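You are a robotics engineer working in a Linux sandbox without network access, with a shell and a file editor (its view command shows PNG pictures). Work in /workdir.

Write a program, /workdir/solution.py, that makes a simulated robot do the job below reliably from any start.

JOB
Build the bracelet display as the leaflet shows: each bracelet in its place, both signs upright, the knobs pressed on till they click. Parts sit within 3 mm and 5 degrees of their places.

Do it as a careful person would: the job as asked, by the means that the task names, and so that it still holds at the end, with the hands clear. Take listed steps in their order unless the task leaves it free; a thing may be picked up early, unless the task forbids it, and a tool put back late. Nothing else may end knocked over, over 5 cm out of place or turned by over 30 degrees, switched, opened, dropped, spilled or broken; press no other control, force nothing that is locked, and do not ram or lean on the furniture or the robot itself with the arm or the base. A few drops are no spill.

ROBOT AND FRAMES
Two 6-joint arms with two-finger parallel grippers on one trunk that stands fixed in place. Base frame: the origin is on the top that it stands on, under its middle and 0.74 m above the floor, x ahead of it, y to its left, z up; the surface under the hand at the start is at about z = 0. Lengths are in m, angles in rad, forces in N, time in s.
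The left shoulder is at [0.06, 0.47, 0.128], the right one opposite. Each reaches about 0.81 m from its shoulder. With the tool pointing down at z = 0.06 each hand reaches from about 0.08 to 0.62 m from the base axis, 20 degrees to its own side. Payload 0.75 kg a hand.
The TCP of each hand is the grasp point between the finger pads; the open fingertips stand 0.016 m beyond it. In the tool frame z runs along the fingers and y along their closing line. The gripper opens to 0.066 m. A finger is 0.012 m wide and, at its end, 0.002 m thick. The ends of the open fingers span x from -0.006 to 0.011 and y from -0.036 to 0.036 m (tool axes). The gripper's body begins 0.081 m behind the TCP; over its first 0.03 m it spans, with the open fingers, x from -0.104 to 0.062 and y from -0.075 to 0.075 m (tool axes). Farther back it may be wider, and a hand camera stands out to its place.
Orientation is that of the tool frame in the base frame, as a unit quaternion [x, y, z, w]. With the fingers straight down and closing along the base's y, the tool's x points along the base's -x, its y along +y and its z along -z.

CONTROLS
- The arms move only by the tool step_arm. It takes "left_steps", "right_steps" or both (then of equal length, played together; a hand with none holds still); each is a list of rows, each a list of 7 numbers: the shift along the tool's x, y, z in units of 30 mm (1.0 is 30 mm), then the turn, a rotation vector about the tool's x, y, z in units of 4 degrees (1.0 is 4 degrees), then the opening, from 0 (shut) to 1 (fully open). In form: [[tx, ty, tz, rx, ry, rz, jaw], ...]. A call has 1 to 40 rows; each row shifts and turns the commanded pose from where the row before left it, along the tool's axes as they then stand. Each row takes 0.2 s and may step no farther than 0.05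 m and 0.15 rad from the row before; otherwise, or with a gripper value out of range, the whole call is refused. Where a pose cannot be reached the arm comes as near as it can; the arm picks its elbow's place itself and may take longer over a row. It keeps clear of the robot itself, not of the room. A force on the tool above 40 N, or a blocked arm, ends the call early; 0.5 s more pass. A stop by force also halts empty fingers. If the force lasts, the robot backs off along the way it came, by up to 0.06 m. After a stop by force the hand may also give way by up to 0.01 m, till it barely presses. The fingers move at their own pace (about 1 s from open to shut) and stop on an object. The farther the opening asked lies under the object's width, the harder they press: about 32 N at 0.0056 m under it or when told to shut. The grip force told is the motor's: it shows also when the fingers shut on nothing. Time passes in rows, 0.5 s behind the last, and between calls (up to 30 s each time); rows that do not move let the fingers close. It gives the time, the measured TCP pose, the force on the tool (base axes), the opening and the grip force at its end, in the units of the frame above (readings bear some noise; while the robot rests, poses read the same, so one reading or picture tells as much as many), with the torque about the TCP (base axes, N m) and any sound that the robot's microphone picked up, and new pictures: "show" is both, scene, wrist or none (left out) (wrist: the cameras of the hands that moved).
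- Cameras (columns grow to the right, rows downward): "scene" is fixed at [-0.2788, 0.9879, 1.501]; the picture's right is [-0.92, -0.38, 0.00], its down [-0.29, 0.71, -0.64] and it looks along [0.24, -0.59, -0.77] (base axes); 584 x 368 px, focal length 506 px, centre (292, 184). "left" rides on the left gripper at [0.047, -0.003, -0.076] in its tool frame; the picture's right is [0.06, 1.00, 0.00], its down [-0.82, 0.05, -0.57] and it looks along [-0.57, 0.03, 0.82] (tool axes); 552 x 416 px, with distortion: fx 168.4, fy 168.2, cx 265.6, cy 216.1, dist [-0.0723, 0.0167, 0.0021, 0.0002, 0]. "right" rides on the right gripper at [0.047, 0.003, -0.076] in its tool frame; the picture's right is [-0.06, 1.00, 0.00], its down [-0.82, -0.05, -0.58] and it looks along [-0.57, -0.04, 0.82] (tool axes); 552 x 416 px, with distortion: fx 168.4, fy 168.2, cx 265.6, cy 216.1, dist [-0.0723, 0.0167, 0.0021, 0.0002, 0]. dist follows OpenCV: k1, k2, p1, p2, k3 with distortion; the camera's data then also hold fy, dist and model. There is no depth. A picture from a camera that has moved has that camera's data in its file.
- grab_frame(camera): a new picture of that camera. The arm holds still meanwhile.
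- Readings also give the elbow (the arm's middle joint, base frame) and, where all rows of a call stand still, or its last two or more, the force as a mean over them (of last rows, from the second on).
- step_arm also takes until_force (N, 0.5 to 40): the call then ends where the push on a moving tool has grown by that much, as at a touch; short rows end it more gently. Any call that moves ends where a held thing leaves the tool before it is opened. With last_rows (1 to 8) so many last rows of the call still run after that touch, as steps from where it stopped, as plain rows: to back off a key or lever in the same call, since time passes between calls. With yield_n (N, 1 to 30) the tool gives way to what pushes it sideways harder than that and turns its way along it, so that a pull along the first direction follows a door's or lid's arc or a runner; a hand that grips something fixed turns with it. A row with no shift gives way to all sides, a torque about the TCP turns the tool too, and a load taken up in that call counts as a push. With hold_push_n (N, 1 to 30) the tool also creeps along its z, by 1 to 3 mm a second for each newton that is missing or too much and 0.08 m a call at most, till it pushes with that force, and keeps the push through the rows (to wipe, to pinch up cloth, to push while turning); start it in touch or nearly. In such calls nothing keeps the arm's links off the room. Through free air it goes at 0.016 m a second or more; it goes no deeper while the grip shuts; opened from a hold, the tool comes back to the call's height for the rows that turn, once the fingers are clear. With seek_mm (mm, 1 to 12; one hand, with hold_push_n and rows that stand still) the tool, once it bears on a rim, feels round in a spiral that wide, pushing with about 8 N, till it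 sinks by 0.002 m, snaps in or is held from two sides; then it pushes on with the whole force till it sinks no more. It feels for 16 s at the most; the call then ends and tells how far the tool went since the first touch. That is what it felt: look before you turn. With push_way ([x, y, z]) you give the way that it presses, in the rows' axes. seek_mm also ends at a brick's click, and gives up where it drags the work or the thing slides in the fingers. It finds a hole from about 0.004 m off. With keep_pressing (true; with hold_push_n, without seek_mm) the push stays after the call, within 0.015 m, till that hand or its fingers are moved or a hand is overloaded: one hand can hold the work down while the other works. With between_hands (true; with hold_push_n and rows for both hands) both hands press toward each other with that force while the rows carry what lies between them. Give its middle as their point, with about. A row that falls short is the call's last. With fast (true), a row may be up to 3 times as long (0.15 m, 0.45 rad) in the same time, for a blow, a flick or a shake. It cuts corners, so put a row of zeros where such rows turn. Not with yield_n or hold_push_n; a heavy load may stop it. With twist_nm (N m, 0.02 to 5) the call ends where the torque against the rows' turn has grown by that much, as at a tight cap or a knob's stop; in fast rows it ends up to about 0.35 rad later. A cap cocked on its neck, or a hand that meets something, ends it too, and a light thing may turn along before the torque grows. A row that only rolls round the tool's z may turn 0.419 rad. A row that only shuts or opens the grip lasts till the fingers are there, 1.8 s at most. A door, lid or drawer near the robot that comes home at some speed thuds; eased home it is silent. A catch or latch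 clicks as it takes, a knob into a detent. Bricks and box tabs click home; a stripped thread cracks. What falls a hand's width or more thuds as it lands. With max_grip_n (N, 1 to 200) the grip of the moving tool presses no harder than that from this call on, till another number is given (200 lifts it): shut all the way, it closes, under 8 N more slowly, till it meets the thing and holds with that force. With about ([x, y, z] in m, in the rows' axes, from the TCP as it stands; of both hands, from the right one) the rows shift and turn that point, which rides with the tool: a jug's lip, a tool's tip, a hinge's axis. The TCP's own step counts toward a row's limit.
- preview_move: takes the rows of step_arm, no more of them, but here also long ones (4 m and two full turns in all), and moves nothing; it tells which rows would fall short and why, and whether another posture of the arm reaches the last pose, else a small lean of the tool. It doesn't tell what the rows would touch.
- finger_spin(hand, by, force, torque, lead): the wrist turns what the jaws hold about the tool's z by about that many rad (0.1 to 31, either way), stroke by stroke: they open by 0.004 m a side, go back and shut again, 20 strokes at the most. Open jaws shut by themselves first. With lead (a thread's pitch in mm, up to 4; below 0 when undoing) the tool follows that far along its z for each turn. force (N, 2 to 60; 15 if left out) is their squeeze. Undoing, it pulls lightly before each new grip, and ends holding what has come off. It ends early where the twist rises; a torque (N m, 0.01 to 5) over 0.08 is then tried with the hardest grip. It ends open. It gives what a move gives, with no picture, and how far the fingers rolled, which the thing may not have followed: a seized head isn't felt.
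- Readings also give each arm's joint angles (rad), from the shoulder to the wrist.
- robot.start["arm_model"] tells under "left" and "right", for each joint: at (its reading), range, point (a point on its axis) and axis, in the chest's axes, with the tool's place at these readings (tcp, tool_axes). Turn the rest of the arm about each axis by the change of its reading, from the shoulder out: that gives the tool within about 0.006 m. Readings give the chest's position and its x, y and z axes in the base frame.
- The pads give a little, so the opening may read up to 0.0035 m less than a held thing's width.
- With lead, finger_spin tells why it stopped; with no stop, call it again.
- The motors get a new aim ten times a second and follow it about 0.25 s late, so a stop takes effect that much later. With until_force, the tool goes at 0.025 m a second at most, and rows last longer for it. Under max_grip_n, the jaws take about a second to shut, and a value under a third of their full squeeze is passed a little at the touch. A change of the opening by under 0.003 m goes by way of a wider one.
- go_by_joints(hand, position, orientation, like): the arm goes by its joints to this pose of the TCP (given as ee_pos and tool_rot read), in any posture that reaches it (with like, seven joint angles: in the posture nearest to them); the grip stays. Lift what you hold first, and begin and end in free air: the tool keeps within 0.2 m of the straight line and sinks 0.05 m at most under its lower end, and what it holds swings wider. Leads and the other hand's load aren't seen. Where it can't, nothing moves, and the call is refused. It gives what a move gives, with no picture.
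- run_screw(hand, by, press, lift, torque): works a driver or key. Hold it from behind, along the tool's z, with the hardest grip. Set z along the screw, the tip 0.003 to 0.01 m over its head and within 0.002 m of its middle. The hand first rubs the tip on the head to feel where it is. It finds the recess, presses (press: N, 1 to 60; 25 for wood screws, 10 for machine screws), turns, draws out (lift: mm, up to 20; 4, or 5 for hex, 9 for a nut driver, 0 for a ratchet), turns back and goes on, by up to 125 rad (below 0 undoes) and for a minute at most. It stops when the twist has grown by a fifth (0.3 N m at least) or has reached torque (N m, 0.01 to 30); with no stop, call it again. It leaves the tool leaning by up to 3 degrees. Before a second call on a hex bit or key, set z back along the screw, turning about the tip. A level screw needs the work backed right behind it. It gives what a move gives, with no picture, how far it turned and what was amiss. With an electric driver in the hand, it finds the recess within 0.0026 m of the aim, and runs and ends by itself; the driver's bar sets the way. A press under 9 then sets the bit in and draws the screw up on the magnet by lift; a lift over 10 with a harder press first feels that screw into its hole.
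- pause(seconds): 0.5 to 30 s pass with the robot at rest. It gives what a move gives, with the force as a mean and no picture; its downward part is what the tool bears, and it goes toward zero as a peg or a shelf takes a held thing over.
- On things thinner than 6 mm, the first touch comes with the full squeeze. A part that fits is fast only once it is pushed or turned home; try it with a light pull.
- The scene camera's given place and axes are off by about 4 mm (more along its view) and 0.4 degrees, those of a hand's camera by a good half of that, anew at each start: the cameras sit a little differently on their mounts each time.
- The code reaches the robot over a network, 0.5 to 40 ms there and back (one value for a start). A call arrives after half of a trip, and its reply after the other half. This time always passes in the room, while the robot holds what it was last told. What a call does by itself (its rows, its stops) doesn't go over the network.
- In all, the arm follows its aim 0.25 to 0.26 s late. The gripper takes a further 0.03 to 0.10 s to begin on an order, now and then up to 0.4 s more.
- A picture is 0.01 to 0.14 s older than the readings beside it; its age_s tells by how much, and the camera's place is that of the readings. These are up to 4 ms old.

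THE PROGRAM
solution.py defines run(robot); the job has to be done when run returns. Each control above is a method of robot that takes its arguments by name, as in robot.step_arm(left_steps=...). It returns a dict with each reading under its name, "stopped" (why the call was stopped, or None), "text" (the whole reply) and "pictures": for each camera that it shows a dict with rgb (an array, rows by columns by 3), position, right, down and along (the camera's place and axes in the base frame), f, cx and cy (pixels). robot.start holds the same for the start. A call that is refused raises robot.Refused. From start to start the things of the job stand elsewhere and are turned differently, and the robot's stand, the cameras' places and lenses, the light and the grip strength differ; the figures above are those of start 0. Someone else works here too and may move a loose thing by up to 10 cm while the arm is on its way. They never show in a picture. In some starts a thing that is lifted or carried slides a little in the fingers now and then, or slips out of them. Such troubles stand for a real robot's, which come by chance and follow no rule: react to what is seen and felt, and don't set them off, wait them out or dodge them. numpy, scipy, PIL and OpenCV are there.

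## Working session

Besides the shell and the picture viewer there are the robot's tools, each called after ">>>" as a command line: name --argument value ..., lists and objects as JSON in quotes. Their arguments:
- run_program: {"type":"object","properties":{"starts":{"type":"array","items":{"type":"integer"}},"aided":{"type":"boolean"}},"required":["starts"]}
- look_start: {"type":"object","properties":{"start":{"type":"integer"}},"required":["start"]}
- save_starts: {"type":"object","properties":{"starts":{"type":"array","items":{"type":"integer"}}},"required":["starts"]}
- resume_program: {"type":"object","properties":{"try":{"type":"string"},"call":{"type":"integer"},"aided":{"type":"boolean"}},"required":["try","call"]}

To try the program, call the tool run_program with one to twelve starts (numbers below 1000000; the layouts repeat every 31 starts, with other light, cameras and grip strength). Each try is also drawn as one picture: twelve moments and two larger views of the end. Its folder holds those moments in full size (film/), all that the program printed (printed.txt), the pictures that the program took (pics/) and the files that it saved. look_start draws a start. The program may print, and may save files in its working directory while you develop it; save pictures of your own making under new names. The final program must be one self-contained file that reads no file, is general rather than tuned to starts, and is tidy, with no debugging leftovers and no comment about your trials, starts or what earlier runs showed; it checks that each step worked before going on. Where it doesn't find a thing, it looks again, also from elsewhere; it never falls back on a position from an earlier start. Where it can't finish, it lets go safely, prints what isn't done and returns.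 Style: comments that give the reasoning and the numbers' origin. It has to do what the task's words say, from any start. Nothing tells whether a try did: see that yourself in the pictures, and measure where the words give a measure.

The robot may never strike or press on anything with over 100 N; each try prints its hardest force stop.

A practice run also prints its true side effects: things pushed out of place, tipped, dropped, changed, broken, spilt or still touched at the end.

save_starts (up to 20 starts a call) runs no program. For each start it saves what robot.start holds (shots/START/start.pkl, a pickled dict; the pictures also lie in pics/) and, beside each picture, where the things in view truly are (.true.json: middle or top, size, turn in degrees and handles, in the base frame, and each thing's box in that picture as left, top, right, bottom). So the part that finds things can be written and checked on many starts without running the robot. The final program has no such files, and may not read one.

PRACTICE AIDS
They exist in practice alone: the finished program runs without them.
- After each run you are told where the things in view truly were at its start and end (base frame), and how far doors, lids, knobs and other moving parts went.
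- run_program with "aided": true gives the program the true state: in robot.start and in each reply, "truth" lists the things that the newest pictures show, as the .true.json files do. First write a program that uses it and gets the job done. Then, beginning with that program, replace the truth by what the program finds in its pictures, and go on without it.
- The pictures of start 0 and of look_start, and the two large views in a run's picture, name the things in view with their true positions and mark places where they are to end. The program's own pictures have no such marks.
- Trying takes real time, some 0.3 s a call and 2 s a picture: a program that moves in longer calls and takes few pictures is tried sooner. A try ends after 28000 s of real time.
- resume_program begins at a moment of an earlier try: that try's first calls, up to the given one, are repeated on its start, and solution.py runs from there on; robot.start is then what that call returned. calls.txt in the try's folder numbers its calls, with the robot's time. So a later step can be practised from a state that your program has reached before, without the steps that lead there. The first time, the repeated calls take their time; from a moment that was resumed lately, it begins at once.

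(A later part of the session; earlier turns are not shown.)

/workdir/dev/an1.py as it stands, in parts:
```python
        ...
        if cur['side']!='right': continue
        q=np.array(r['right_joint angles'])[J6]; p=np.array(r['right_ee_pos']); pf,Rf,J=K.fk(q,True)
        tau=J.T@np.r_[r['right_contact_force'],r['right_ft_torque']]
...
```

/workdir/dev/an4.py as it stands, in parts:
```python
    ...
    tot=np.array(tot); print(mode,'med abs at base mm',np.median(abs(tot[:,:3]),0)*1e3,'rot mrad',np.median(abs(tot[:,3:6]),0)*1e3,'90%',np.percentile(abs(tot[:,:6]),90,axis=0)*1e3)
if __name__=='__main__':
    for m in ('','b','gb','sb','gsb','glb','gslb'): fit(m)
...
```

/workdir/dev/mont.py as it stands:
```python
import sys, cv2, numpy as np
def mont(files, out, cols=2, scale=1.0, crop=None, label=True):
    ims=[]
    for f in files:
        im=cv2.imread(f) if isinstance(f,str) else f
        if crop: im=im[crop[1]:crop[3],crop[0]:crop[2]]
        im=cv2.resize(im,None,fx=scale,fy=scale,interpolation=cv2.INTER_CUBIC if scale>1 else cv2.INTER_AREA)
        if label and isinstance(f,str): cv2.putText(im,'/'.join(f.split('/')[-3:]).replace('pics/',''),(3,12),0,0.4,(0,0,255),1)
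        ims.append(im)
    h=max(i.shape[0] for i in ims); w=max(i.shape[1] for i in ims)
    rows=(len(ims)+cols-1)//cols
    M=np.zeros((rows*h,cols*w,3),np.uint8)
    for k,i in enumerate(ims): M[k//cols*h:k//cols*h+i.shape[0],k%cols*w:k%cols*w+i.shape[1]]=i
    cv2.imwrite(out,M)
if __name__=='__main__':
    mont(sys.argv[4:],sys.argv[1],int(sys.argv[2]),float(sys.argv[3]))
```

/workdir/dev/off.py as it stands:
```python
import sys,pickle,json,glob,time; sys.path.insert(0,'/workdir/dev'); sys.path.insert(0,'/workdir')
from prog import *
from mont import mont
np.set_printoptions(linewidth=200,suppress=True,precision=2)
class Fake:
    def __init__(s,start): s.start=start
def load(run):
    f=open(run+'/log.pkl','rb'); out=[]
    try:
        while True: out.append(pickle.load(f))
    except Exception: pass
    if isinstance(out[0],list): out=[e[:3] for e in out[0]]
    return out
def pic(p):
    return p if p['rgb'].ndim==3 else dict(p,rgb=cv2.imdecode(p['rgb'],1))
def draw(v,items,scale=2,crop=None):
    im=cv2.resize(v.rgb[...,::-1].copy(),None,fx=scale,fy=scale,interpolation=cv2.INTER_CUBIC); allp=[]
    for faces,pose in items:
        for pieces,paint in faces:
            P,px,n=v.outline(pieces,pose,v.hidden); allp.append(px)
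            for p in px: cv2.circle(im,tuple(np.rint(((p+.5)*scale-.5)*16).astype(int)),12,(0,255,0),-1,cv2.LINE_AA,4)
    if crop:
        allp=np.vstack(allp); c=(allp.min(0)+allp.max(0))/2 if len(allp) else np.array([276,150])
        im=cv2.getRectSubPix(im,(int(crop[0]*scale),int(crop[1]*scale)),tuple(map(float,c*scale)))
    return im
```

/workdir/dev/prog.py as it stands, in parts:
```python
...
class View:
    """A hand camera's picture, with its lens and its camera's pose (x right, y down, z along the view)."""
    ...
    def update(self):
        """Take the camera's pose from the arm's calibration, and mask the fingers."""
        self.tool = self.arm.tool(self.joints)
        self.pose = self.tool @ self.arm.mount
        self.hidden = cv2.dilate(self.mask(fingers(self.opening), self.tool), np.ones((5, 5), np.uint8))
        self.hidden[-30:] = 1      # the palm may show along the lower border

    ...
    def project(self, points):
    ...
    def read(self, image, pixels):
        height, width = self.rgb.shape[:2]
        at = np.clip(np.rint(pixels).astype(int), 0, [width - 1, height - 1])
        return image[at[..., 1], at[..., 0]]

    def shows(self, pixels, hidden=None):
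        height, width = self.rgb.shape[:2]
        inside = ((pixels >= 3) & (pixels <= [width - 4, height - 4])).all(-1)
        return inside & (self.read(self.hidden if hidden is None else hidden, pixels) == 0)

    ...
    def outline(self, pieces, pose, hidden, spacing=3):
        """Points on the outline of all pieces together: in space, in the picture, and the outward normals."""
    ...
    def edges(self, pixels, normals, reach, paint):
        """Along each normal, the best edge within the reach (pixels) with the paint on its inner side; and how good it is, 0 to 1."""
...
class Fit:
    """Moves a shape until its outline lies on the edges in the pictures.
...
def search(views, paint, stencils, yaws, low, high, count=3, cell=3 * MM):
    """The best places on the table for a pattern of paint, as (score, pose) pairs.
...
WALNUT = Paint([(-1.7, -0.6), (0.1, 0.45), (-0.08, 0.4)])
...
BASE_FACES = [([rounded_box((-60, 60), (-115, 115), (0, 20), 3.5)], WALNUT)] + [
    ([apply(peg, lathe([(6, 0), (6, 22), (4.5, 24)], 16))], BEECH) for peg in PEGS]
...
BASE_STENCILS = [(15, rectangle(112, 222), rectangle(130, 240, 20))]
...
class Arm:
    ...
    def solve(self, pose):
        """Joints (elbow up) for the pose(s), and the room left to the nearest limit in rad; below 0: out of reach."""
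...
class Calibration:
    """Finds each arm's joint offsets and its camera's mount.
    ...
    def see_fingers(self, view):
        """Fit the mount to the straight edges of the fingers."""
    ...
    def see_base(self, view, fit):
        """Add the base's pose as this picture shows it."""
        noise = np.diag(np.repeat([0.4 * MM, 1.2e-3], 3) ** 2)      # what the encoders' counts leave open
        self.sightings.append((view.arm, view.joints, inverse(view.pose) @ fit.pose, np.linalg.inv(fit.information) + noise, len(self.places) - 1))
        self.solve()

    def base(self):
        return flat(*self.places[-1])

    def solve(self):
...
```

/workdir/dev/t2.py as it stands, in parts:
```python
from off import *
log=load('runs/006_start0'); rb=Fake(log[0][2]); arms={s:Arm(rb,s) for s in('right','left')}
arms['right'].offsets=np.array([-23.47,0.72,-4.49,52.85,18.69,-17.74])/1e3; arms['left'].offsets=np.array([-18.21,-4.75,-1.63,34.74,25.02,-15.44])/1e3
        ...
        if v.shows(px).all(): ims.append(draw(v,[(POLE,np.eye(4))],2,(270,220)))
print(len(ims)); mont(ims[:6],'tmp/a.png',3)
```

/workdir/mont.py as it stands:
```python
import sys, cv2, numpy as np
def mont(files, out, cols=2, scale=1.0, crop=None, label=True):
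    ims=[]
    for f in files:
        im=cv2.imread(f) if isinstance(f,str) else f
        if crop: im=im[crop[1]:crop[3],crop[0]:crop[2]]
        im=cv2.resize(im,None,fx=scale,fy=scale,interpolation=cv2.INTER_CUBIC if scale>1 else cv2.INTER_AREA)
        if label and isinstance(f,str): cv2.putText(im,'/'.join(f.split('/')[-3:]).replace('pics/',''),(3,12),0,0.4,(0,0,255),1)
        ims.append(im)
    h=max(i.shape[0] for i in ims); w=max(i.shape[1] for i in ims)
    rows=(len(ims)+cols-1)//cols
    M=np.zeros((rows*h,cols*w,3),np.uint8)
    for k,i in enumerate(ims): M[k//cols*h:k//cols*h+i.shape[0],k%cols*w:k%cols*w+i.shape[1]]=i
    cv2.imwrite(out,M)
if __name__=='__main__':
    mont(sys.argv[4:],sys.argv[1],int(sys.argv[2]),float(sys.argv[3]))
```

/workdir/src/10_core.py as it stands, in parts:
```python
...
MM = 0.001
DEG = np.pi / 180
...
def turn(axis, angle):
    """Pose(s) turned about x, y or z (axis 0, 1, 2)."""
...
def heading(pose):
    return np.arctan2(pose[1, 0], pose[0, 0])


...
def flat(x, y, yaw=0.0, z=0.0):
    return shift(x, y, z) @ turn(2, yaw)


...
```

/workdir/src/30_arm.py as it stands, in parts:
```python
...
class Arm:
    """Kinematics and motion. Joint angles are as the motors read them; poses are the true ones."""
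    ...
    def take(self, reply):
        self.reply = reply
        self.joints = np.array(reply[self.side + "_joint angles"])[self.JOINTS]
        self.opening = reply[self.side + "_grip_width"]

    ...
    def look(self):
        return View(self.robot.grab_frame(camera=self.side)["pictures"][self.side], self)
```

>>> run_program --starts '[3,10,12,22,27,30,17]' --aided true

```text
start 3: the program ran to its end; ended at 132 s after 71 calls; force stops 0; side effects: none; picture: runs/011_start3/film.png
truly, at the start (base frame, m): display base middle [0.329, -0.088, 0.022], turned -84.0 degrees; display roll middle [0.222, 0.217, 0.049], turned -112.0 degrees; display roll middle [0.396, -0.26, 0.049], turned -112.0 degrees; purple bracelet middle [0.332, -0.434, 0.009], turned -174.0 degrees; teal bracelet middle [0.078, 0.119, 0.009], turned -17.0 degrees; pink bracelet middle [0.052, -0.219, 0.009], turned -169.0 degrees; yellow bracelet middle [0.422, 0.236, 0.009], turned 167.0 degrees; white bracelet middle [0.184, 0.094, 0.009], turned -127.0 degrees; grey bracelet middle [0.21, -0.285, 0.009], turned 164.0 degrees; top bar middle [0.153, -0.136, 0.022], turned -169.0 degrees; header sign middle [0.24, -0.398, 0.035], turned -66.0 degrees; price sign middle [0.185, -0.423, 0.03], turned -66.0 degrees; brass knob middle [0.1, 0.024, 0.011], turned -13.0 degrees; brass knob middle [0.143, 0.004, 0.011], turned 83.0 degrees; leaflet middle [0.581, -0.116, 0.133], turned -89.0 degrees; bar rest middle [0.164, -0.091, 0.006], turned -92.0 degrees
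truly, at the end (base frame, m): display base middle [0.329, -0.088, 0.022], turned -84.0 degrees; display roll middle [0.222, 0.217, 0.049], turned -112.0 degrees; display roll middle [0.396, -0.26, 0.049], turned -112.0 degrees; purple bracelet middle [0.332, -0.434, 0.009], turned -174.0 degrees; teal bracelet middle [0.078, 0.119, 0.009], turned -17.0 degrees; pink bracelet middle [0.052, -0.219, 0.009], turned -169.0 degrees; yellow bracelet middle [0.422, 0.236, 0.009], turned 167.0 degrees; white bracelet middle [0.184, 0.094, 0.009], turned -127.0 degrees; grey bracelet middle [0.21, -0.285, 0.009], turned 164.0 degrees; top bar middle [0.153, -0.136, 0.022], turned -169.0 degrees; header sign middle [0.24, -0.398, 0.035], turned -66.0 degrees; price sign middle [0.185, -0.423, 0.03], turned -66.0 degrees; brass knob middle [0.1, 0.024, 0.011], turned -13.0 degrees; brass knob middle [0.143, 0.004, 0.011], turned 83.0 degrees; sign holder middle [0.212, -0.411, 0.01], turned -66.0 degrees; cord hook middle [0.34, 0.475, 0.029], turned -90.0 degrees

start 10: the program ran to its end; ended at 130 s after 73 calls; force stops 0; side effects: none; picture: runs/011_start10/film.png
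truly, at the start (base frame, m): display base middle [0.393, -0.067, 0.022], turned 1.0 degrees; display roll middle [0.467, 0.248, 0.049], turned -164.0 degrees; display roll middle [0.446, -0.357, 0.049], turned -96.0 degrees; purple bracelet middle [0.088, -0.33, 0.009], turned 113.0 degrees; teal bracelet middle [0.203, 0.084, 0.009], turned -43.0 degrees; pink bracelet middle [0.376, -0.207, 0.009], turned -46.0 degrees; yellow bracelet middle [0.467, 0.096, 0.009], turned -96.0 degrees; white bracelet middle [0.357, 0.101, 0.009], turned -128.0 degrees; grey bracelet middle [0.364, -0.341, 0.009], turned -66.0 degrees; top bar middle [0.161, -0.102, 0.01], turned -91.0 degrees; header sign middle [0.268, -0.303, 0.035], turned -93.0 degrees; price sign middle [0.208, -0.3, 0.03], turned -93.0 degrees; brass knob middle [0.137, 0.257, 0.011], turned -119.0 degrees; brass knob middle [0.256, 0.179, 0.011], turned 55.0 degrees; sign holder middle [0.238, -0.301, 0.01], turned -93.0 degrees; hand crank middle [0.404, 0.32, 0.031], turned -180.0 degrees
truly, at the end (base frame, m): display base middle [0.393, -0.067, 0.022], turned 1.0 degrees; display roll middle [0.467, 0.248, 0.049], turned -164.0 degrees; display roll middle [0.446, -0.357, 0.049], turned -96.0 degrees; purple bracelet middle [0.088, -0.33, 0.009], turned 113.0 degrees; teal bracelet middle [0.203, 0.084, 0.009], turned -43.0 degrees; pink bracelet middle [0.376, -0.207, 0.009], turned -46.0 degrees; yellow bracelet middle [0.467, 0.096, 0.009], turned -96.0 degrees; white bracelet middle [0.357, 0.101, 0.009], turned -128.0 degrees; grey bracelet middle [0.364, -0.341, 0.009], turned -66.0 degrees; top bar middle [0.161, -0.102, 0.01], turned -91.0 degrees; header sign middle [0.268, -0.303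, 0.035], turned -93.0 degrees; price sign middle [0.208, -0.3, 0.03], turned -93.0 degrees; brass knob middle [0.137, 0.257, 0.011], turned -119.0 degrees; brass knob middle [0.256, 0.179, 0.011], turned 55.0 degrees; cover plate middle [0.26, 0.397, 0.013], turned -90.0 degrees; cord hook middle [0.39, 0.425, 0.029], turned -90.0 degrees

start 12: the program ran to its end; ended at 45 s after 22 calls; force stops 0; side effects: none; picture: runs/011_start12/film.png
truly, at the start (base frame, m): display base middle [0.378, -0.14, 0.022], turned -175.0 degrees; display roll middle [0.073, -0.117, 0.049], turned -176.0 degrees; display roll middle [0.197, -0.459, 0.049], turned 99.0 degrees; purple bracelet middle [0.096, -0.336, 0.009], turned -167.0 degrees; teal bracelet middle [0.261, 0.015, 0.009], turned -107.0 degrees; pink bracelet middle [0.373, -0.289, 0.009], turned -48.0 degrees; yellow bracelet middle [0.448, 0.002, 0.009], turned 70.0 degrees; white bracelet middle [0.512, 0.114, 0.009], turned 97.0 degrees; grey bracelet middle [0.378, -0.48, 0.009], turned -19.0 degrees; top bar middle [0.12, 0.081, 0.01], turned -12.0 degrees; header sign middle [0.261, -0.359, 0.035], turned -96.0 degrees; price sign middle [0.201, -0.353, 0.03], turned -96.0 degrees; brass knob middle [0.336, 0.071, 0.011], turned 74.0 degrees; brass knob middle [0.334, 0.005, 0.011], turned -162.0 degrees; hand crank middle [0.404, 0.22, 0.031], turned -180.0 degrees; cord hook middle [0.39, 0.275, 0.029], turned -90.0 degrees
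truly, at the end (base frame, m): display base middle [0.378, -0.14, 0.022], turned -175.0 degrees; display roll middle [0.073, -0.117, 0.049], turned -176.0 degrees; display roll middle [0.197, -0.459, 0.049], turned 99.0 degrees; purple bracelet middle [0.096, -0.336, 0.009], turned -167.0 degrees; teal bracelet middle [0.261, 0.015, 0.009], turned -107.0 degrees; pink bracelet middle [0.373, -0.289, 0.009], turned -48.0 degrees; yellow bracelet middle [0.448, 0.002, 0.009], turned 70.0 degrees; white bracelet middle [0.512, 0.114, 0.009], turned 97.0 degrees; grey bracelet middle [0.378, -0.48, 0.009], turned -19.0 degrees; top bar middle [0.12, 0.081, 0.01], turned -12.0 degrees; header sign middle [0.261, -0.359, 0.035], turned -96.0 degrees; price sign middle [0.201, -0.353, 0.03], turned -96.0 degrees; brass knob middle [0.336, 0.071, 0.011], turned 74.0 degrees; brass knob middle [0.334, 0.005, 0.011], turned -162.0 degrees; sign holder middle [0.231, -0.356, 0.01], turned -96.0 degrees; twister base middle [0.315, 0.54, 0.029], turned -90.0 degrees
EXC Interrupted('a pose was not reached')

start 22: the program ran to its end; ended at 130 s after 71 calls; force stops 0; side effects: none; picture: runs/011_start22/film.png
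truly, at the start (base frame, m): display base middle [0.372, -0.08, 0.022], turned -89.0 degrees; display roll middle [0.333, 0.212, 0.049], turned -69.0 degrees; display roll middle [0.238, -0.403, 0.049], turned -21.0 degrees; purple bracelet middle [0.397, -0.439, 0.009], turned 147.0 degrees; teal bracelet middle [0.087, -0.092, 0.009], turned -173.0 degrees; pink bracelet middle [0.446, -0.325, 0.009], turned 156.0 degrees; yellow bracelet middle [0.519, 0.179, 0.009], turned 63.0 degrees; white bracelet middle [0.224, 0.116, 0.009], turned -39.0 degrees; grey bracelet middle [0.336, -0.274, 0.009], turned 8.0 degrees; top bar middle [0.257, -0.047, 0.015], turned -75.0 degrees; header sign middle [0.203, -0.267, 0.035], turned -99.0 degrees; price sign middle [0.144, -0.257, 0.03], turned -99.0 degrees; brass knob middle [0.484, -0.014, 0.011], turned -40.0 degrees; brass knob middle [0.231, 0.24, 0.011], turned -109.0 degrees; bar rest middle [0.23, -0.092, 0.006], turned -76.0 degrees; sign holder middle [0.173, -0.262, 0.01], turned -99.0 degrees
truly, at the end (base frame, m): display base middle [0.372, -0.08, 0.022], turned -89.0 degrees; display roll middle [0.333, 0.212, 0.049], turned -69.0 degrees; display roll middle [0.238, -0.403, 0.049], turned -21.0 degrees; purple bracelet middle [0.397, -0.439, 0.009], turned 147.0 degrees; teal bracelet middle [0.087, -0.092, 0.009], turned -173.0 degrees; pink bracelet middle [0.446, -0.325, 0.009], turned 156.0 degrees; yellow bracelet middle [0.519, 0.179, 0.009], turned 63.0 degrees; white bracelet middle [0.224, 0.116, 0.009], turned -39.0 degrees; grey bracelet middle [0.336, -0.274, 0.009], turned 8.0 degrees; top bar middle [0.257, -0.047, 0.015], turned -75.0 degrees; header sign middle [0.203, -0.267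, 0.035], turned -99.0 degrees; price sign middle [0.144, -0.257, 0.03], turned -99.0 degrees; brass knob middle [0.484, -0.014, 0.011], turned -40.0 degrees; brass knob middle [0.231, 0.24, 0.011], turned -109.0 degrees; cover plate middle [0.26, 0.397, 0.013], turned -90.0 degrees; cord hook middle [0.39, 0.475, 0.029], turned -90.0 degrees

start 27: the program ran to its end; ended at 135 s after 71 calls; force stops 0; side effects: none; picture: runs/011_start27/film.png
truly, at the start (base frame, m): display base middle [0.355, -0.027, 0.022], turned 85.0 degrees; display roll middle [0.265, 0.197, 0.049], turned -77.0 degrees; display roll middle [0.237, -0.188, 0.049], turned 147.0 degrees; purple bracelet middle [0.128, -0.215, 0.009], turned 21.0 degrees; teal bracelet middle [0.169, 0.138, 0.009], turned 115.0 degrees; pink bracelet middle [0.379, -0.334, 0.009], turned -8.0 degrees; yellow bracelet middle [0.571, 0.184, 0.009], turned 1.0 degrees; white bracelet middle [0.401, 0.206, 0.009], turned -178.0 degrees; grey bracelet middle [0.519, -0.345, 0.009], turned 5.0 degrees; top bar middle [0.129, -0.024, 0.01], turned -44.0 degrees; header sign middle [0.221, -0.366, 0.035], turned -72.0 degrees; price sign middle [0.164, -0.385, 0.03], turned -72.0 degrees; brass knob middle [0.494, -0.082, 0.011], turned -77.0 degrees; brass knob middle [0.474, 0.079, 0.011], turned 158.0 degrees; bar rest middle [0.224, -0.069, 0.006], turned -71.0 degrees; hand crank middle [0.404, 0.32, 0.031], turned -180.0 degrees
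truly, at the end (base frame, m): display base middle [0.355, -0.027, 0.022], turned 85.0 degrees; display roll middle [0.265, 0.197, 0.049], turned -77.0 degrees; display roll middle [0.237, -0.188, 0.049], turned 147.0 degrees; purple bracelet middle [0.128, -0.215, 0.009], turned 21.0 degrees; teal bracelet middle [0.169, 0.138, 0.009], turned 115.0 degrees; pink bracelet middle [0.379, -0.334, 0.009], turned -8.0 degrees; yellow bracelet middle [0.571, 0.184, 0.009], turned 1.0 degrees; white bracelet middle [0.401, 0.206, 0.009], turned -178.0 degrees; grey bracelet middle [0.519, -0.345, 0.009], turned 5.0 degrees; top bar middle [0.129, -0.024, 0.01], turned -44.0 degrees; header sign middle [0.221, -0.366, 0.035], turned -72.0 degrees; price sign middle [0.164, -0.385, 0.03], turned -72.0 degrees; brass knob middle [0.494, -0.082, 0.011], turned -77.0 degrees; brass knob middle [0.474, 0.079, 0.011], turned 158.0 degrees; cover plate middle [0.26, 0.397, 0.013], turned -90.0 degrees; sign holder middle [0.193, -0.376, 0.01], turned -72.0 degrees

start 30: the program ran to its end; ended at 135 s after 71 calls; force stops 0; side effects: none; picture: runs/011_start30/film.png
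truly, at the start (base frame, m): display base middle [0.376, -0.086, 0.022], turned -99.0 degrees; display roll middle [0.433, 0.259, 0.049], turned -14.0 degrees; display roll middle [0.211, -0.426, 0.049], turned 80.0 degrees; purple bracelet middle [0.097, -0.331, 0.009], turned -69.0 degrees; teal bracelet middle [0.133, -0.013, 0.009], turned 178.0 degrees; pink bracelet middle [0.349, -0.299, 0.009], turned 171.0 degrees; yellow bracelet middle [0.434, 0.132, 0.009], turned 111.0 degrees; white bracelet middle [0.255, 0.217, 0.009], turned -83.0 degrees; grey bracelet middle [0.583, -0.424, 0.009], turned -164.0 degrees; top bar middle [0.219, -0.102, 0.022], turned 80.0 degrees; header sign middle [0.263, -0.313, 0.035], turned -92.0 degrees; price sign middle [0.203, -0.31, 0.03], turned -92.0 degrees; brass knob middle [0.084, 0.053, 0.011], turned 141.0 degrees; brass knob middle [0.358, 0.106, 0.011], turned 62.0 degrees; bar rest middle [0.232, -0.141, 0.006], turned -70.0 degrees; sign holder middle [0.233, -0.312, 0.01], turned -92.0 degrees
truly, at the end (base frame, m): display base middle [0.376, -0.086, 0.022], turned -99.0 degrees; display roll middle [0.433, 0.259, 0.049], turned -14.0 degrees; display roll middle [0.211, -0.426, 0.049], turned 80.0 degrees; purple bracelet middle [0.097, -0.331, 0.009], turned -69.0 degrees; teal bracelet middle [0.133, -0.013, 0.009], turned 178.0 degrees; pink bracelet middle [0.349, -0.299, 0.009], turned 171.0 degrees; yellow bracelet middle [0.434, 0.132, 0.009], turned 111.0 degrees; white bracelet middle [0.255, 0.217, 0.009], turned -83.0 degrees; grey bracelet middle [0.583, -0.424, 0.009], turned -164.0 degrees; top bar middle [0.219, -0.102, 0.022], turned 80.0 degrees; header sign middle [0.263, -0.313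, 0.035], turned -92.0 degrees; price sign middle [0.203, -0.31, 0.03], turned -92.0 degrees; brass knob middle [0.084, 0.053, 0.011], turned 141.0 degrees; brass knob middle [0.358, 0.106, 0.011], turned 62.0 degrees; cover plate middle [0.26, 0.397, 0.013], turned -90.0 degrees; cord hook middle [0.39, 0.475, 0.029], turned -90.0 degrees

start 17: the program ran to its end; ended at 135 s after 71 calls; force stops 0; side effects: none; picture: runs/011_start17/film.png
truly, at the start (base frame, m): display base middle [0.348, -0.082, 0.022], turned -88.0 degrees; display roll middle [0.138, 0.242, 0.049], turned -130.0 degrees; display roll middle [0.474, -0.066, 0.049], turned 142.0 degrees; purple bracelet middle [0.34, -0.453, 0.009], turned -148.0 degrees; teal bracelet middle [0.331, 0.117, 0.009], turned 143.0 degrees; pink bracelet middle [0.535, -0.362, 0.009], turned 125.0 degrees; yellow bracelet middle [0.126, 0.137, 0.009], turned -119.0 degrees; white bracelet middle [0.437, 0.183, 0.009], turned -87.0 degrees; grey bracelet middle [0.175, -0.267, 0.009], turned -155.0 degrees; top bar middle [0.133, -0.103, 0.019], turned 47.0 degrees; header sign middle [0.345, -0.313, 0.035], turned -58.0 degrees; price sign middle [0.294, -0.345, 0.03], turned -58.0 degrees; brass knob middle [0.477, 0.099, 0.011], turned 153.0 degrees; brass knob middle [0.159, 0.021, 0.011], turned 54.0 degrees; sign holder middle [0.32, -0.329, 0.01], turned -58.0 degrees; bar rest middle [0.173, -0.083, 0.006], turned -103.0 degrees
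truly, at the end (base frame, m): display base middle [0.348, -0.082, 0.022], turned -88.0 degrees; display roll middle [0.138, 0.242, 0.049], turned -130.0 degrees; display roll middle [0.474, -0.066, 0.049], turned 142.0 degrees; purple bracelet middle [0.34, -0.453, 0.009], turned -148.0 degrees; teal bracelet middle [0.331, 0.117, 0.009], turned 143.0 degrees; pink bracelet middle [0.535, -0.362, 0.009], turned 125.0 degrees; yellow bracelet middle [0.126, 0.137, 0.009], turned -119.0 degrees; white bracelet middle [0.437, 0.183, 0.009], turned -87.0 degrees; grey bracelet middle [0.175, -0.267, 0.009], turned -155.0 degrees; top bar middle [0.133, -0.103, 0.019], turned 47.0 degrees; header sign middle [0.345, -0.313, 0.035], turned -58.0 degrees; price sign middle [0.294, -0.345, 0.03], turned -58.0 degrees; brass knob middle [0.477, 0.099, 0.011], turned 153.0 degrees; brass knob middle [0.159, 0.021, 0.011], turned 54.0 degrees; cover plate middle [0.26, 0.397, 0.013], turned -90.0 degrees; cord hook middle [0.39, 0.425, 0.029], turned -90.0 degrees
```

```bash
cd /workdir; grep -h "no vant\|Error\|array" runs/011_*/out.txt | grep -v float64; cat >> dev/off.py <<'E'
def replay(run):
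    """views of an e2 run with calibration redone; cached"""
    import os
    log=load(run); rb=Fake(log[0][2]); arms={s:Arm(rb,s) for s in('right','left')}; C=Calibration(list(arms.values())); V=[]; truth={}
    for e in log:
        if e[0]=='note':
            if e[1]=='view': V[-1].tag=e[2]['tag']
            continue
        n,k,r=e; t=r.get('truth',[]) if isinstance(r,dict) else []; t=t['things'] if isinstance(t,dict) else t
        for x in t: truth[(x['name'],round(x['centre'][0],2),round(x['centre'][1],2))]=x
        for side,p in r['pictures'].items():
            if side!='scene':
                A=arms[side]; A.take(r); V.append(View(pic(p),A)); V[-1].tag='start'
    truth=list(truth.values()); b=[t for t in truth if t['name']=='display base'][0]
    if os.path.exists(run+'/cal.pkl'): cal=pickle.load(open(run+'/cal.pkl','rb'))
    else:
        for v in V[:2]: C.see_fingers(v)
        for v in V:
            if v.tag=='base' or (v.tag=='survey' and not any(s[0] is v.arm and s[1] is not None for s in C.sightings)):
                v.update()
                if v.tag=='survey':
                    sc,pose=search([v],WALNUT,BASE_STENCILS,np.arange(0,180,6)*DEG,(.15,-.3),(.55,.15),1,4*MM)[0]
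                    f=max([Fit(BASE_FACES,pose@turn(2,a),[v],[.03]*3+[.1]*3,16) for a in(0,np.pi)],key=lambda f:f.support)
                    if not C.places: C.places.append(np.r_[f.pose[:2,3],heading(f.pose)])
                else: f=Fit(BASE_FACES,C.base(),[v],[.02]*3+[.06]*3,16)
                if f.support>.6: C.see_base(v,f)
        cal=(C.places,{s:(a.offsets,a.mount) for s,a in arms.items()}); pickle.dump(cal,open(run+'/cal.pkl','wb'))
    for s,a in arms.items(): a.offsets,a.mount=cal[1][s]
    for v in V: v.update()
    return V,truth,flat(*cal[0][-1])
RUNS=['runs/010_start7']+sorted(glob.glob('runs/011_*'))
E
cat > dev/t3.py <<'E'
from off import *
for run in RUNS:
    V,truth,B=replay(run); b=[t for t in truth if t['name']=='display base'][0]
    print(run,(B[:2,3]-b['centre'][:2])*1e3,heading(B)/DEG-90,b['yaw'],len(V))
V,truth,B=replay(RUNS[0])
mont([v.rgb[...,::-1] for v in V if v.tag in('survey','base')][:12],'tmp/a.png',4,.75)
E
python3 dev/t3.py
```

```text
[array([ 0.39, -0.07,  1.6 ])] [ 0.01  0.01 -0.01 -0.02 -0.01  0.01] [ 0.    0.01 -0.01 -0.03  0.02  0.03]
[array([ 0.35, -0.09,  0.02])] [-0.02 -0.01  0.01  0.01  0.03  0.01] [-0.   -0.    0.01  0.04 -0.03 -0.09]
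[array([ 0.37, -0.09,  0.  ])] [ 0.   -0.01  0.01 -0.04  0.03  0.06] [-0.    0.   -0.    0.04 -0.01 -0.04]
[array([ 0.36, -0.03,  3.04])] [-0.01  0.    0.01 -0.03  0.03  0.01] [ 0.02  0.01 -0.01 -0.02 -0.04 -0.02]
[array([ 0.33, -0.09,  0.1 ])] [ 0.01 -0.01  0.01 -0.03 -0.01  0.02] [-0.01 -0.    0.01  0.07 -0.02 -0.01]
no vantage leaflet
[array([ 0.37, -0.09, -0.16])] [ 0.   -0.    0.01 -0.02  0.02 -0.01] [ 0.01  0.    0.   -0.02  0.02  0.04]Traceback (most recent call last):
  File "/workdir/dev/t3.py", line 3, in <module>
    V,truth,B=replay(run); b=[t for t in truth if t['name']=='display base'][0]
              ~~~~~~^^^^^
  File "/workdir/dev/off.py", line 38, in replay
    A=arms[side]; A.take(r); V.append(View(pic(p),A)); V[-1].tag='start'
                  ~~~~~~^^^
  File "/workdir/dev/prog.py", line 420, in take
    self.joints = np.array(reply[self.side + "_joint angles"])[self.JOINTS]
                           ~~~~~^^^^^^^^^^^^^^^^^^^^^^^^^^^^^
KeyError: 'right_joint angles'
```

View /workdir/tmp/a.png

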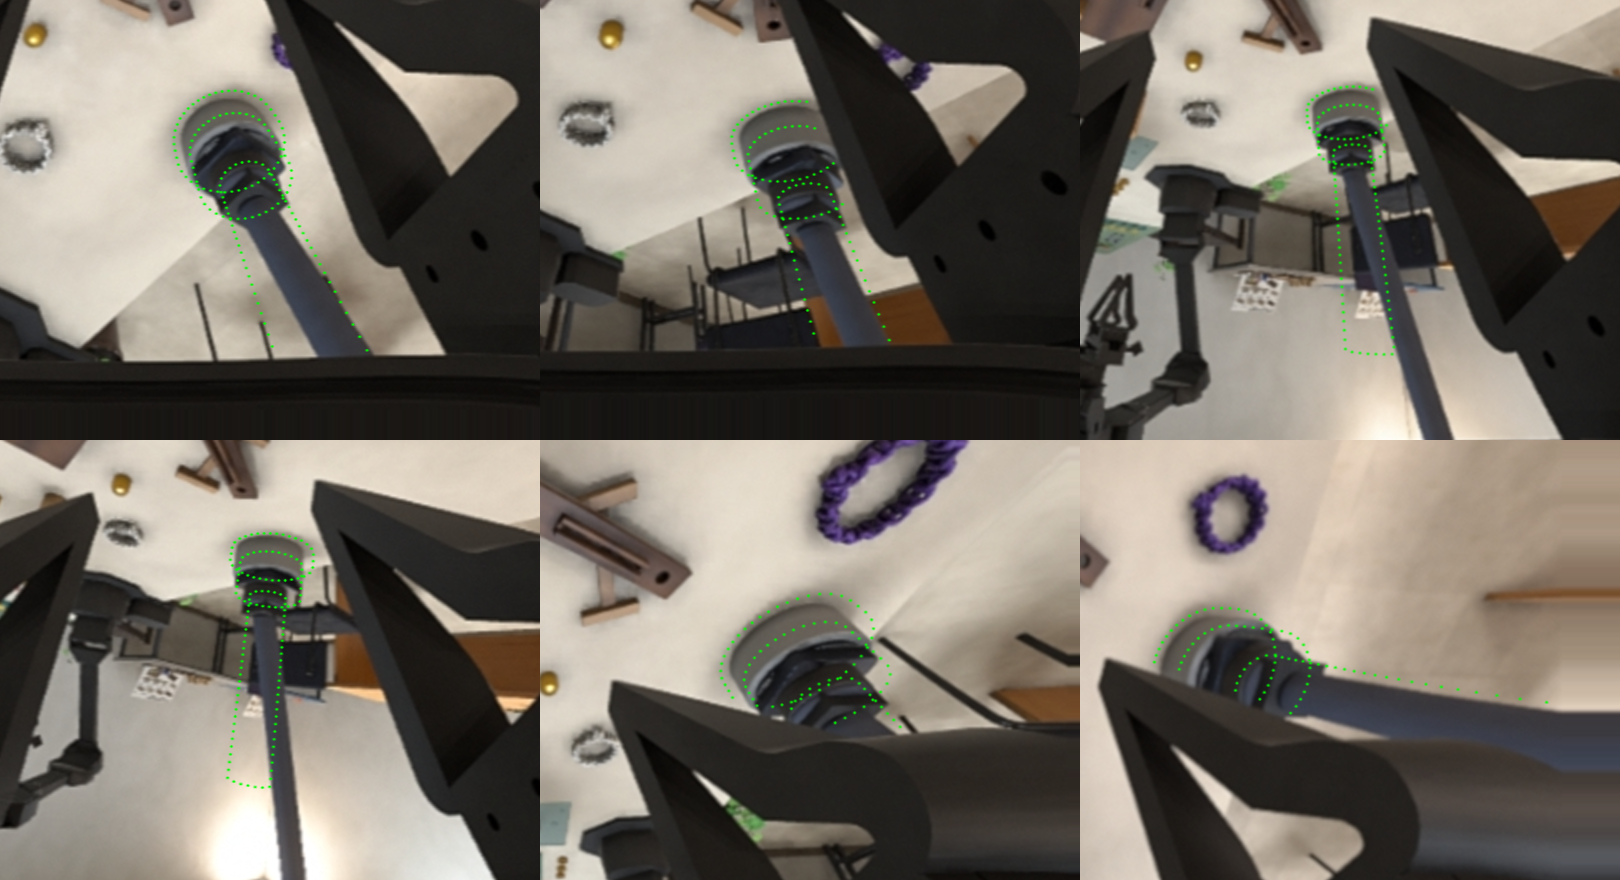

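```bash
cd /workdir && python3 - <<'E'
s=open('dev/off.py').read()
s=s.replace("""        for side,p in r['pictures'].items():
            if side!='scene':
                A=arms[side]; A.take(r); V""","""        if 'right_joint angles' in r:
            for A in arms.values(): A.take(r)
        for side,p in r['pictures'].items():
            if side!='scene':
                A=arms[side]; V""")
s=s.replace("sorted(glob.glob('runs/011_*'))","sorted(r for r in glob.glob('runs/011_*') if not r.endswith('12'))")
open('dev/off.py','w').write(s)
import sys; sys.path.insert(0,'dev')
from off import *
log=load('runs/011_start12'); print(log[-1][2]['text'][-420:]); print(log[-1][2]['right_ee_pos'],log[-1][2]['right_joint angles'])
e=[e for e in log if e[0]=='grab_frame'][0]; print(e[2].keys(), e[2]['text'][:300], e[2]['pictures']['right'].keys())
E
python3 dev/t3.py
```

```text
 0.0
right_joint angles: [1.239, -1.101, 0.0, 2.667, -0.545, 1.6, 1.539]
right_elbow: [-0.0179, -0.6979, 0.3171]
right hand out of reach, approached as far as the arm can: row 19 (row 19: the arm would meet the robot's body; short by 0.005 m and 0.035 rad)
right joints allow a turn about the tool's z of: [0.0, -1.571]
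chest position: [0.0001, 0.0, 0.128]
chest axes: [[1.0, 0.0, 0.0], [0.0, 1.0, 0.0], [0.0, 0.0, 1.0]]
[0.1755, -0.4522, 0.1478] [1.239, -1.101, 0.0, 2.667, -0.545, 1.6, 1.539]
dict_keys(['stopped', 'text', 'taken', 'truth', 'pictures']) taken dict_keys(['position', 'right', 'down', 'along', 'f', 'cx', 'cy', 'fy', 'dist', 'model', 'age_s', 'rgb'])
runs/010_start7 [-9.76 -4.56] -107.82592570936018 -107.0 35
runs/011_start10 [1.74 1.11] 1.9159183382717089 1.0 36
runs/011_start17 [-2.65 -4.38] -88.62499494109761 -88.0 35
runs/011_start22 [-4.26 -6.28] -89.81490133781769 -89.0 35
runs/011_start27 [ 1.05 -7.49] 84.35551146450621 85.0 35
runs/011_start3 [ 0.76 -4.58] -84.09239705351239 -84.0 35
runs/011_start30 [-5.9  -1.48] -99.17328978089056 -99.0 35
```

View /workdir/tmp/a.png

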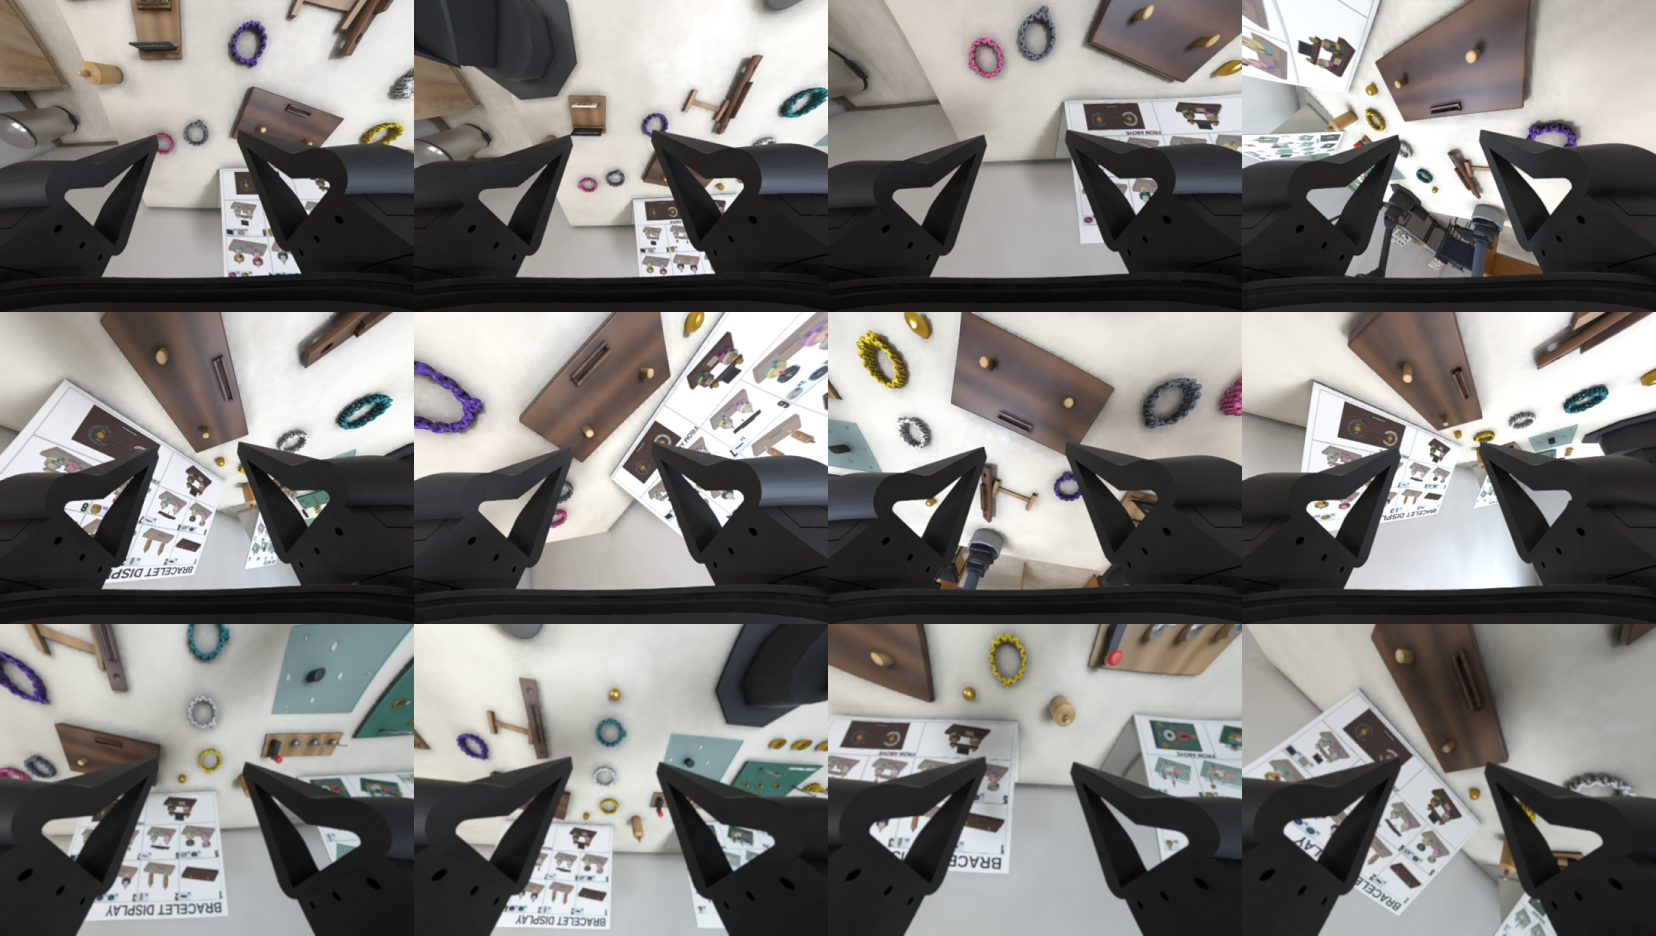

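```bash
cd /workdir && cat > dev/t4.py <<'E'
from off import *
import prog,os
def views(run):
    log=load(run); rb=Fake(log[0][2]); arms={s:Arm(rb,s) for s in('right','left')}; V=[]
    for n,k,r in log:
        for side,p in r['pictures'].items():
            if side!='scene': A=arms[side]; A.take(r); V.append(View(pic(p),A))
    return arms,V
def calib(arms,V,faces,B,fixed=True):
    C=Calibration(list(arms.values())); C.solve=lambda:None
    for v in V[:2]: C.see_fingers(v)
    C.places=[np.r_[B[:2,3],heading(B)]]
    for v in V[2:]:
        v.update(); f=Fit(faces,B,[v],[.02]*3+[.06]*3,24 if not v.arm.offsets.any() else 4)
        if f.support>.8: C.see_base(v,f)
    del C.solve
    if fixed:
        fl=prog.flat; prog.flat=lambda *a:B; C.solve(); prog.flat=fl
    else: C.solve()
    for v in V: v.update()
    return C
if __name__=='__main__':
    B=flat(.36,-.08); D=[]
    for run in ('0','1','2','4','35'):
        arms,V=views('runs/006_start'+run)
        for it in range(2): C=calib(arms,V,BASE_FACES,B)
        print(run,[a.offsets*1e3 for a in arms.values()])
        pickle.dump({s:(a.offsets,a.mount) for s,a in arms.items()},open(f'tmp/cal{run}.pkl','wb'))
        for v in V[2:]:
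            P,px,n=v.outline(BASE_FACES[0][0],B,v.hidden); e,m=v.edges(px,n,3,WALNUT); off=((e-px)*n).sum(1)
            J=np.stack([((v.project(P+1e-5*a)-px)*n).sum(1)/1e-5 for a in np.eye(3)],1); g=np.linalg.norm(J,axis=1); N=J/g[:,None]
            k=(m>.4)&(abs(off)<1.8)&v.shows(e); D.append(np.c_[P-B[:3,3],N,off,off/g*1e3,np.full(len(P),int(run)*2+(v.arm.side=='left'))][k])
    D=np.vstack(D); el=np.degrees(np.arcsin(D[:,5]))
    for name,k in (('long',abs(D[:,4])<.02),('short',abs(D[:,3])<.02)):
        print(name,[(a,round(float(np.median(D[k&(el>=a)&(el<a+15),7])),2),int((k&(el>=a)&(el<a+15)).sum())) for a in range(-60,75,15) if (k&(el>=a)&(el<a+15)).any()])
    print([(int(c),round(float(np.median(D[D[:,8]==c,6])),2)) for c in np.unique(D[:,8])])
E
time python3 dev/t4.py
```

```text
0 [array([-22.6 ,  -0.82,  -1.88,  52.7 ,  17.35, -15.39]), array([-16.64,  -4.12,  -2.99,  34.2 ,  25.83, -13.37])]
1 [array([ 15.8 ,   8.35,  -4.79, -40.53,  -1.5 ,  23.89]), array([  4.16,   4.29,   1.92,  -4.81,  -6.46, -43.57])]
2 [array([  4.61,   1.12,   4.29, -14.18,  -6.99,  57.62]), array([  4.77, -15.25,  22.26,   6.59, -32.84,  -3.68])]
4 [array([ 25.4 ,  12.98, -10.81, -58.5 ,  -2.77, -47.35]), array([  7.11,   2.38,  -2.17, -19.41,  -1.26, -41.98])]
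35 [array([ 25.78,  11.26,  -9.77, -58.58,  -3.37, -45.38]), array([  8.79,   1.58,  -0.89, -20.58,  -1.55, -40.38])]
long [(-45, 0.31, 431), (-30, -0.17, 1497), (-15, -0.18, 1485), (0, 0.11, 2883), (15, 0.05, 4015), (30, 0.21, 2061), (45, -0.18, 899)]
short [(-30, -0.04, 444), (-15, -0.38, 418), (0, 0.04, 930), (15, 0.07, 1725), (30, -0.04, 1126), (45, 0.23, 717), (60, 0.37, 12)]
[(0, 0.04), (1, 0.03), (2, -0.0), (3, -0.01), (4, 0.0), (5, 0.03), (8, 0.05), (9, 0.03), (70, 0.06), (71, 0.01)]
real	1m16.090s
user	1m15.220s
sys	0m0.352s
```

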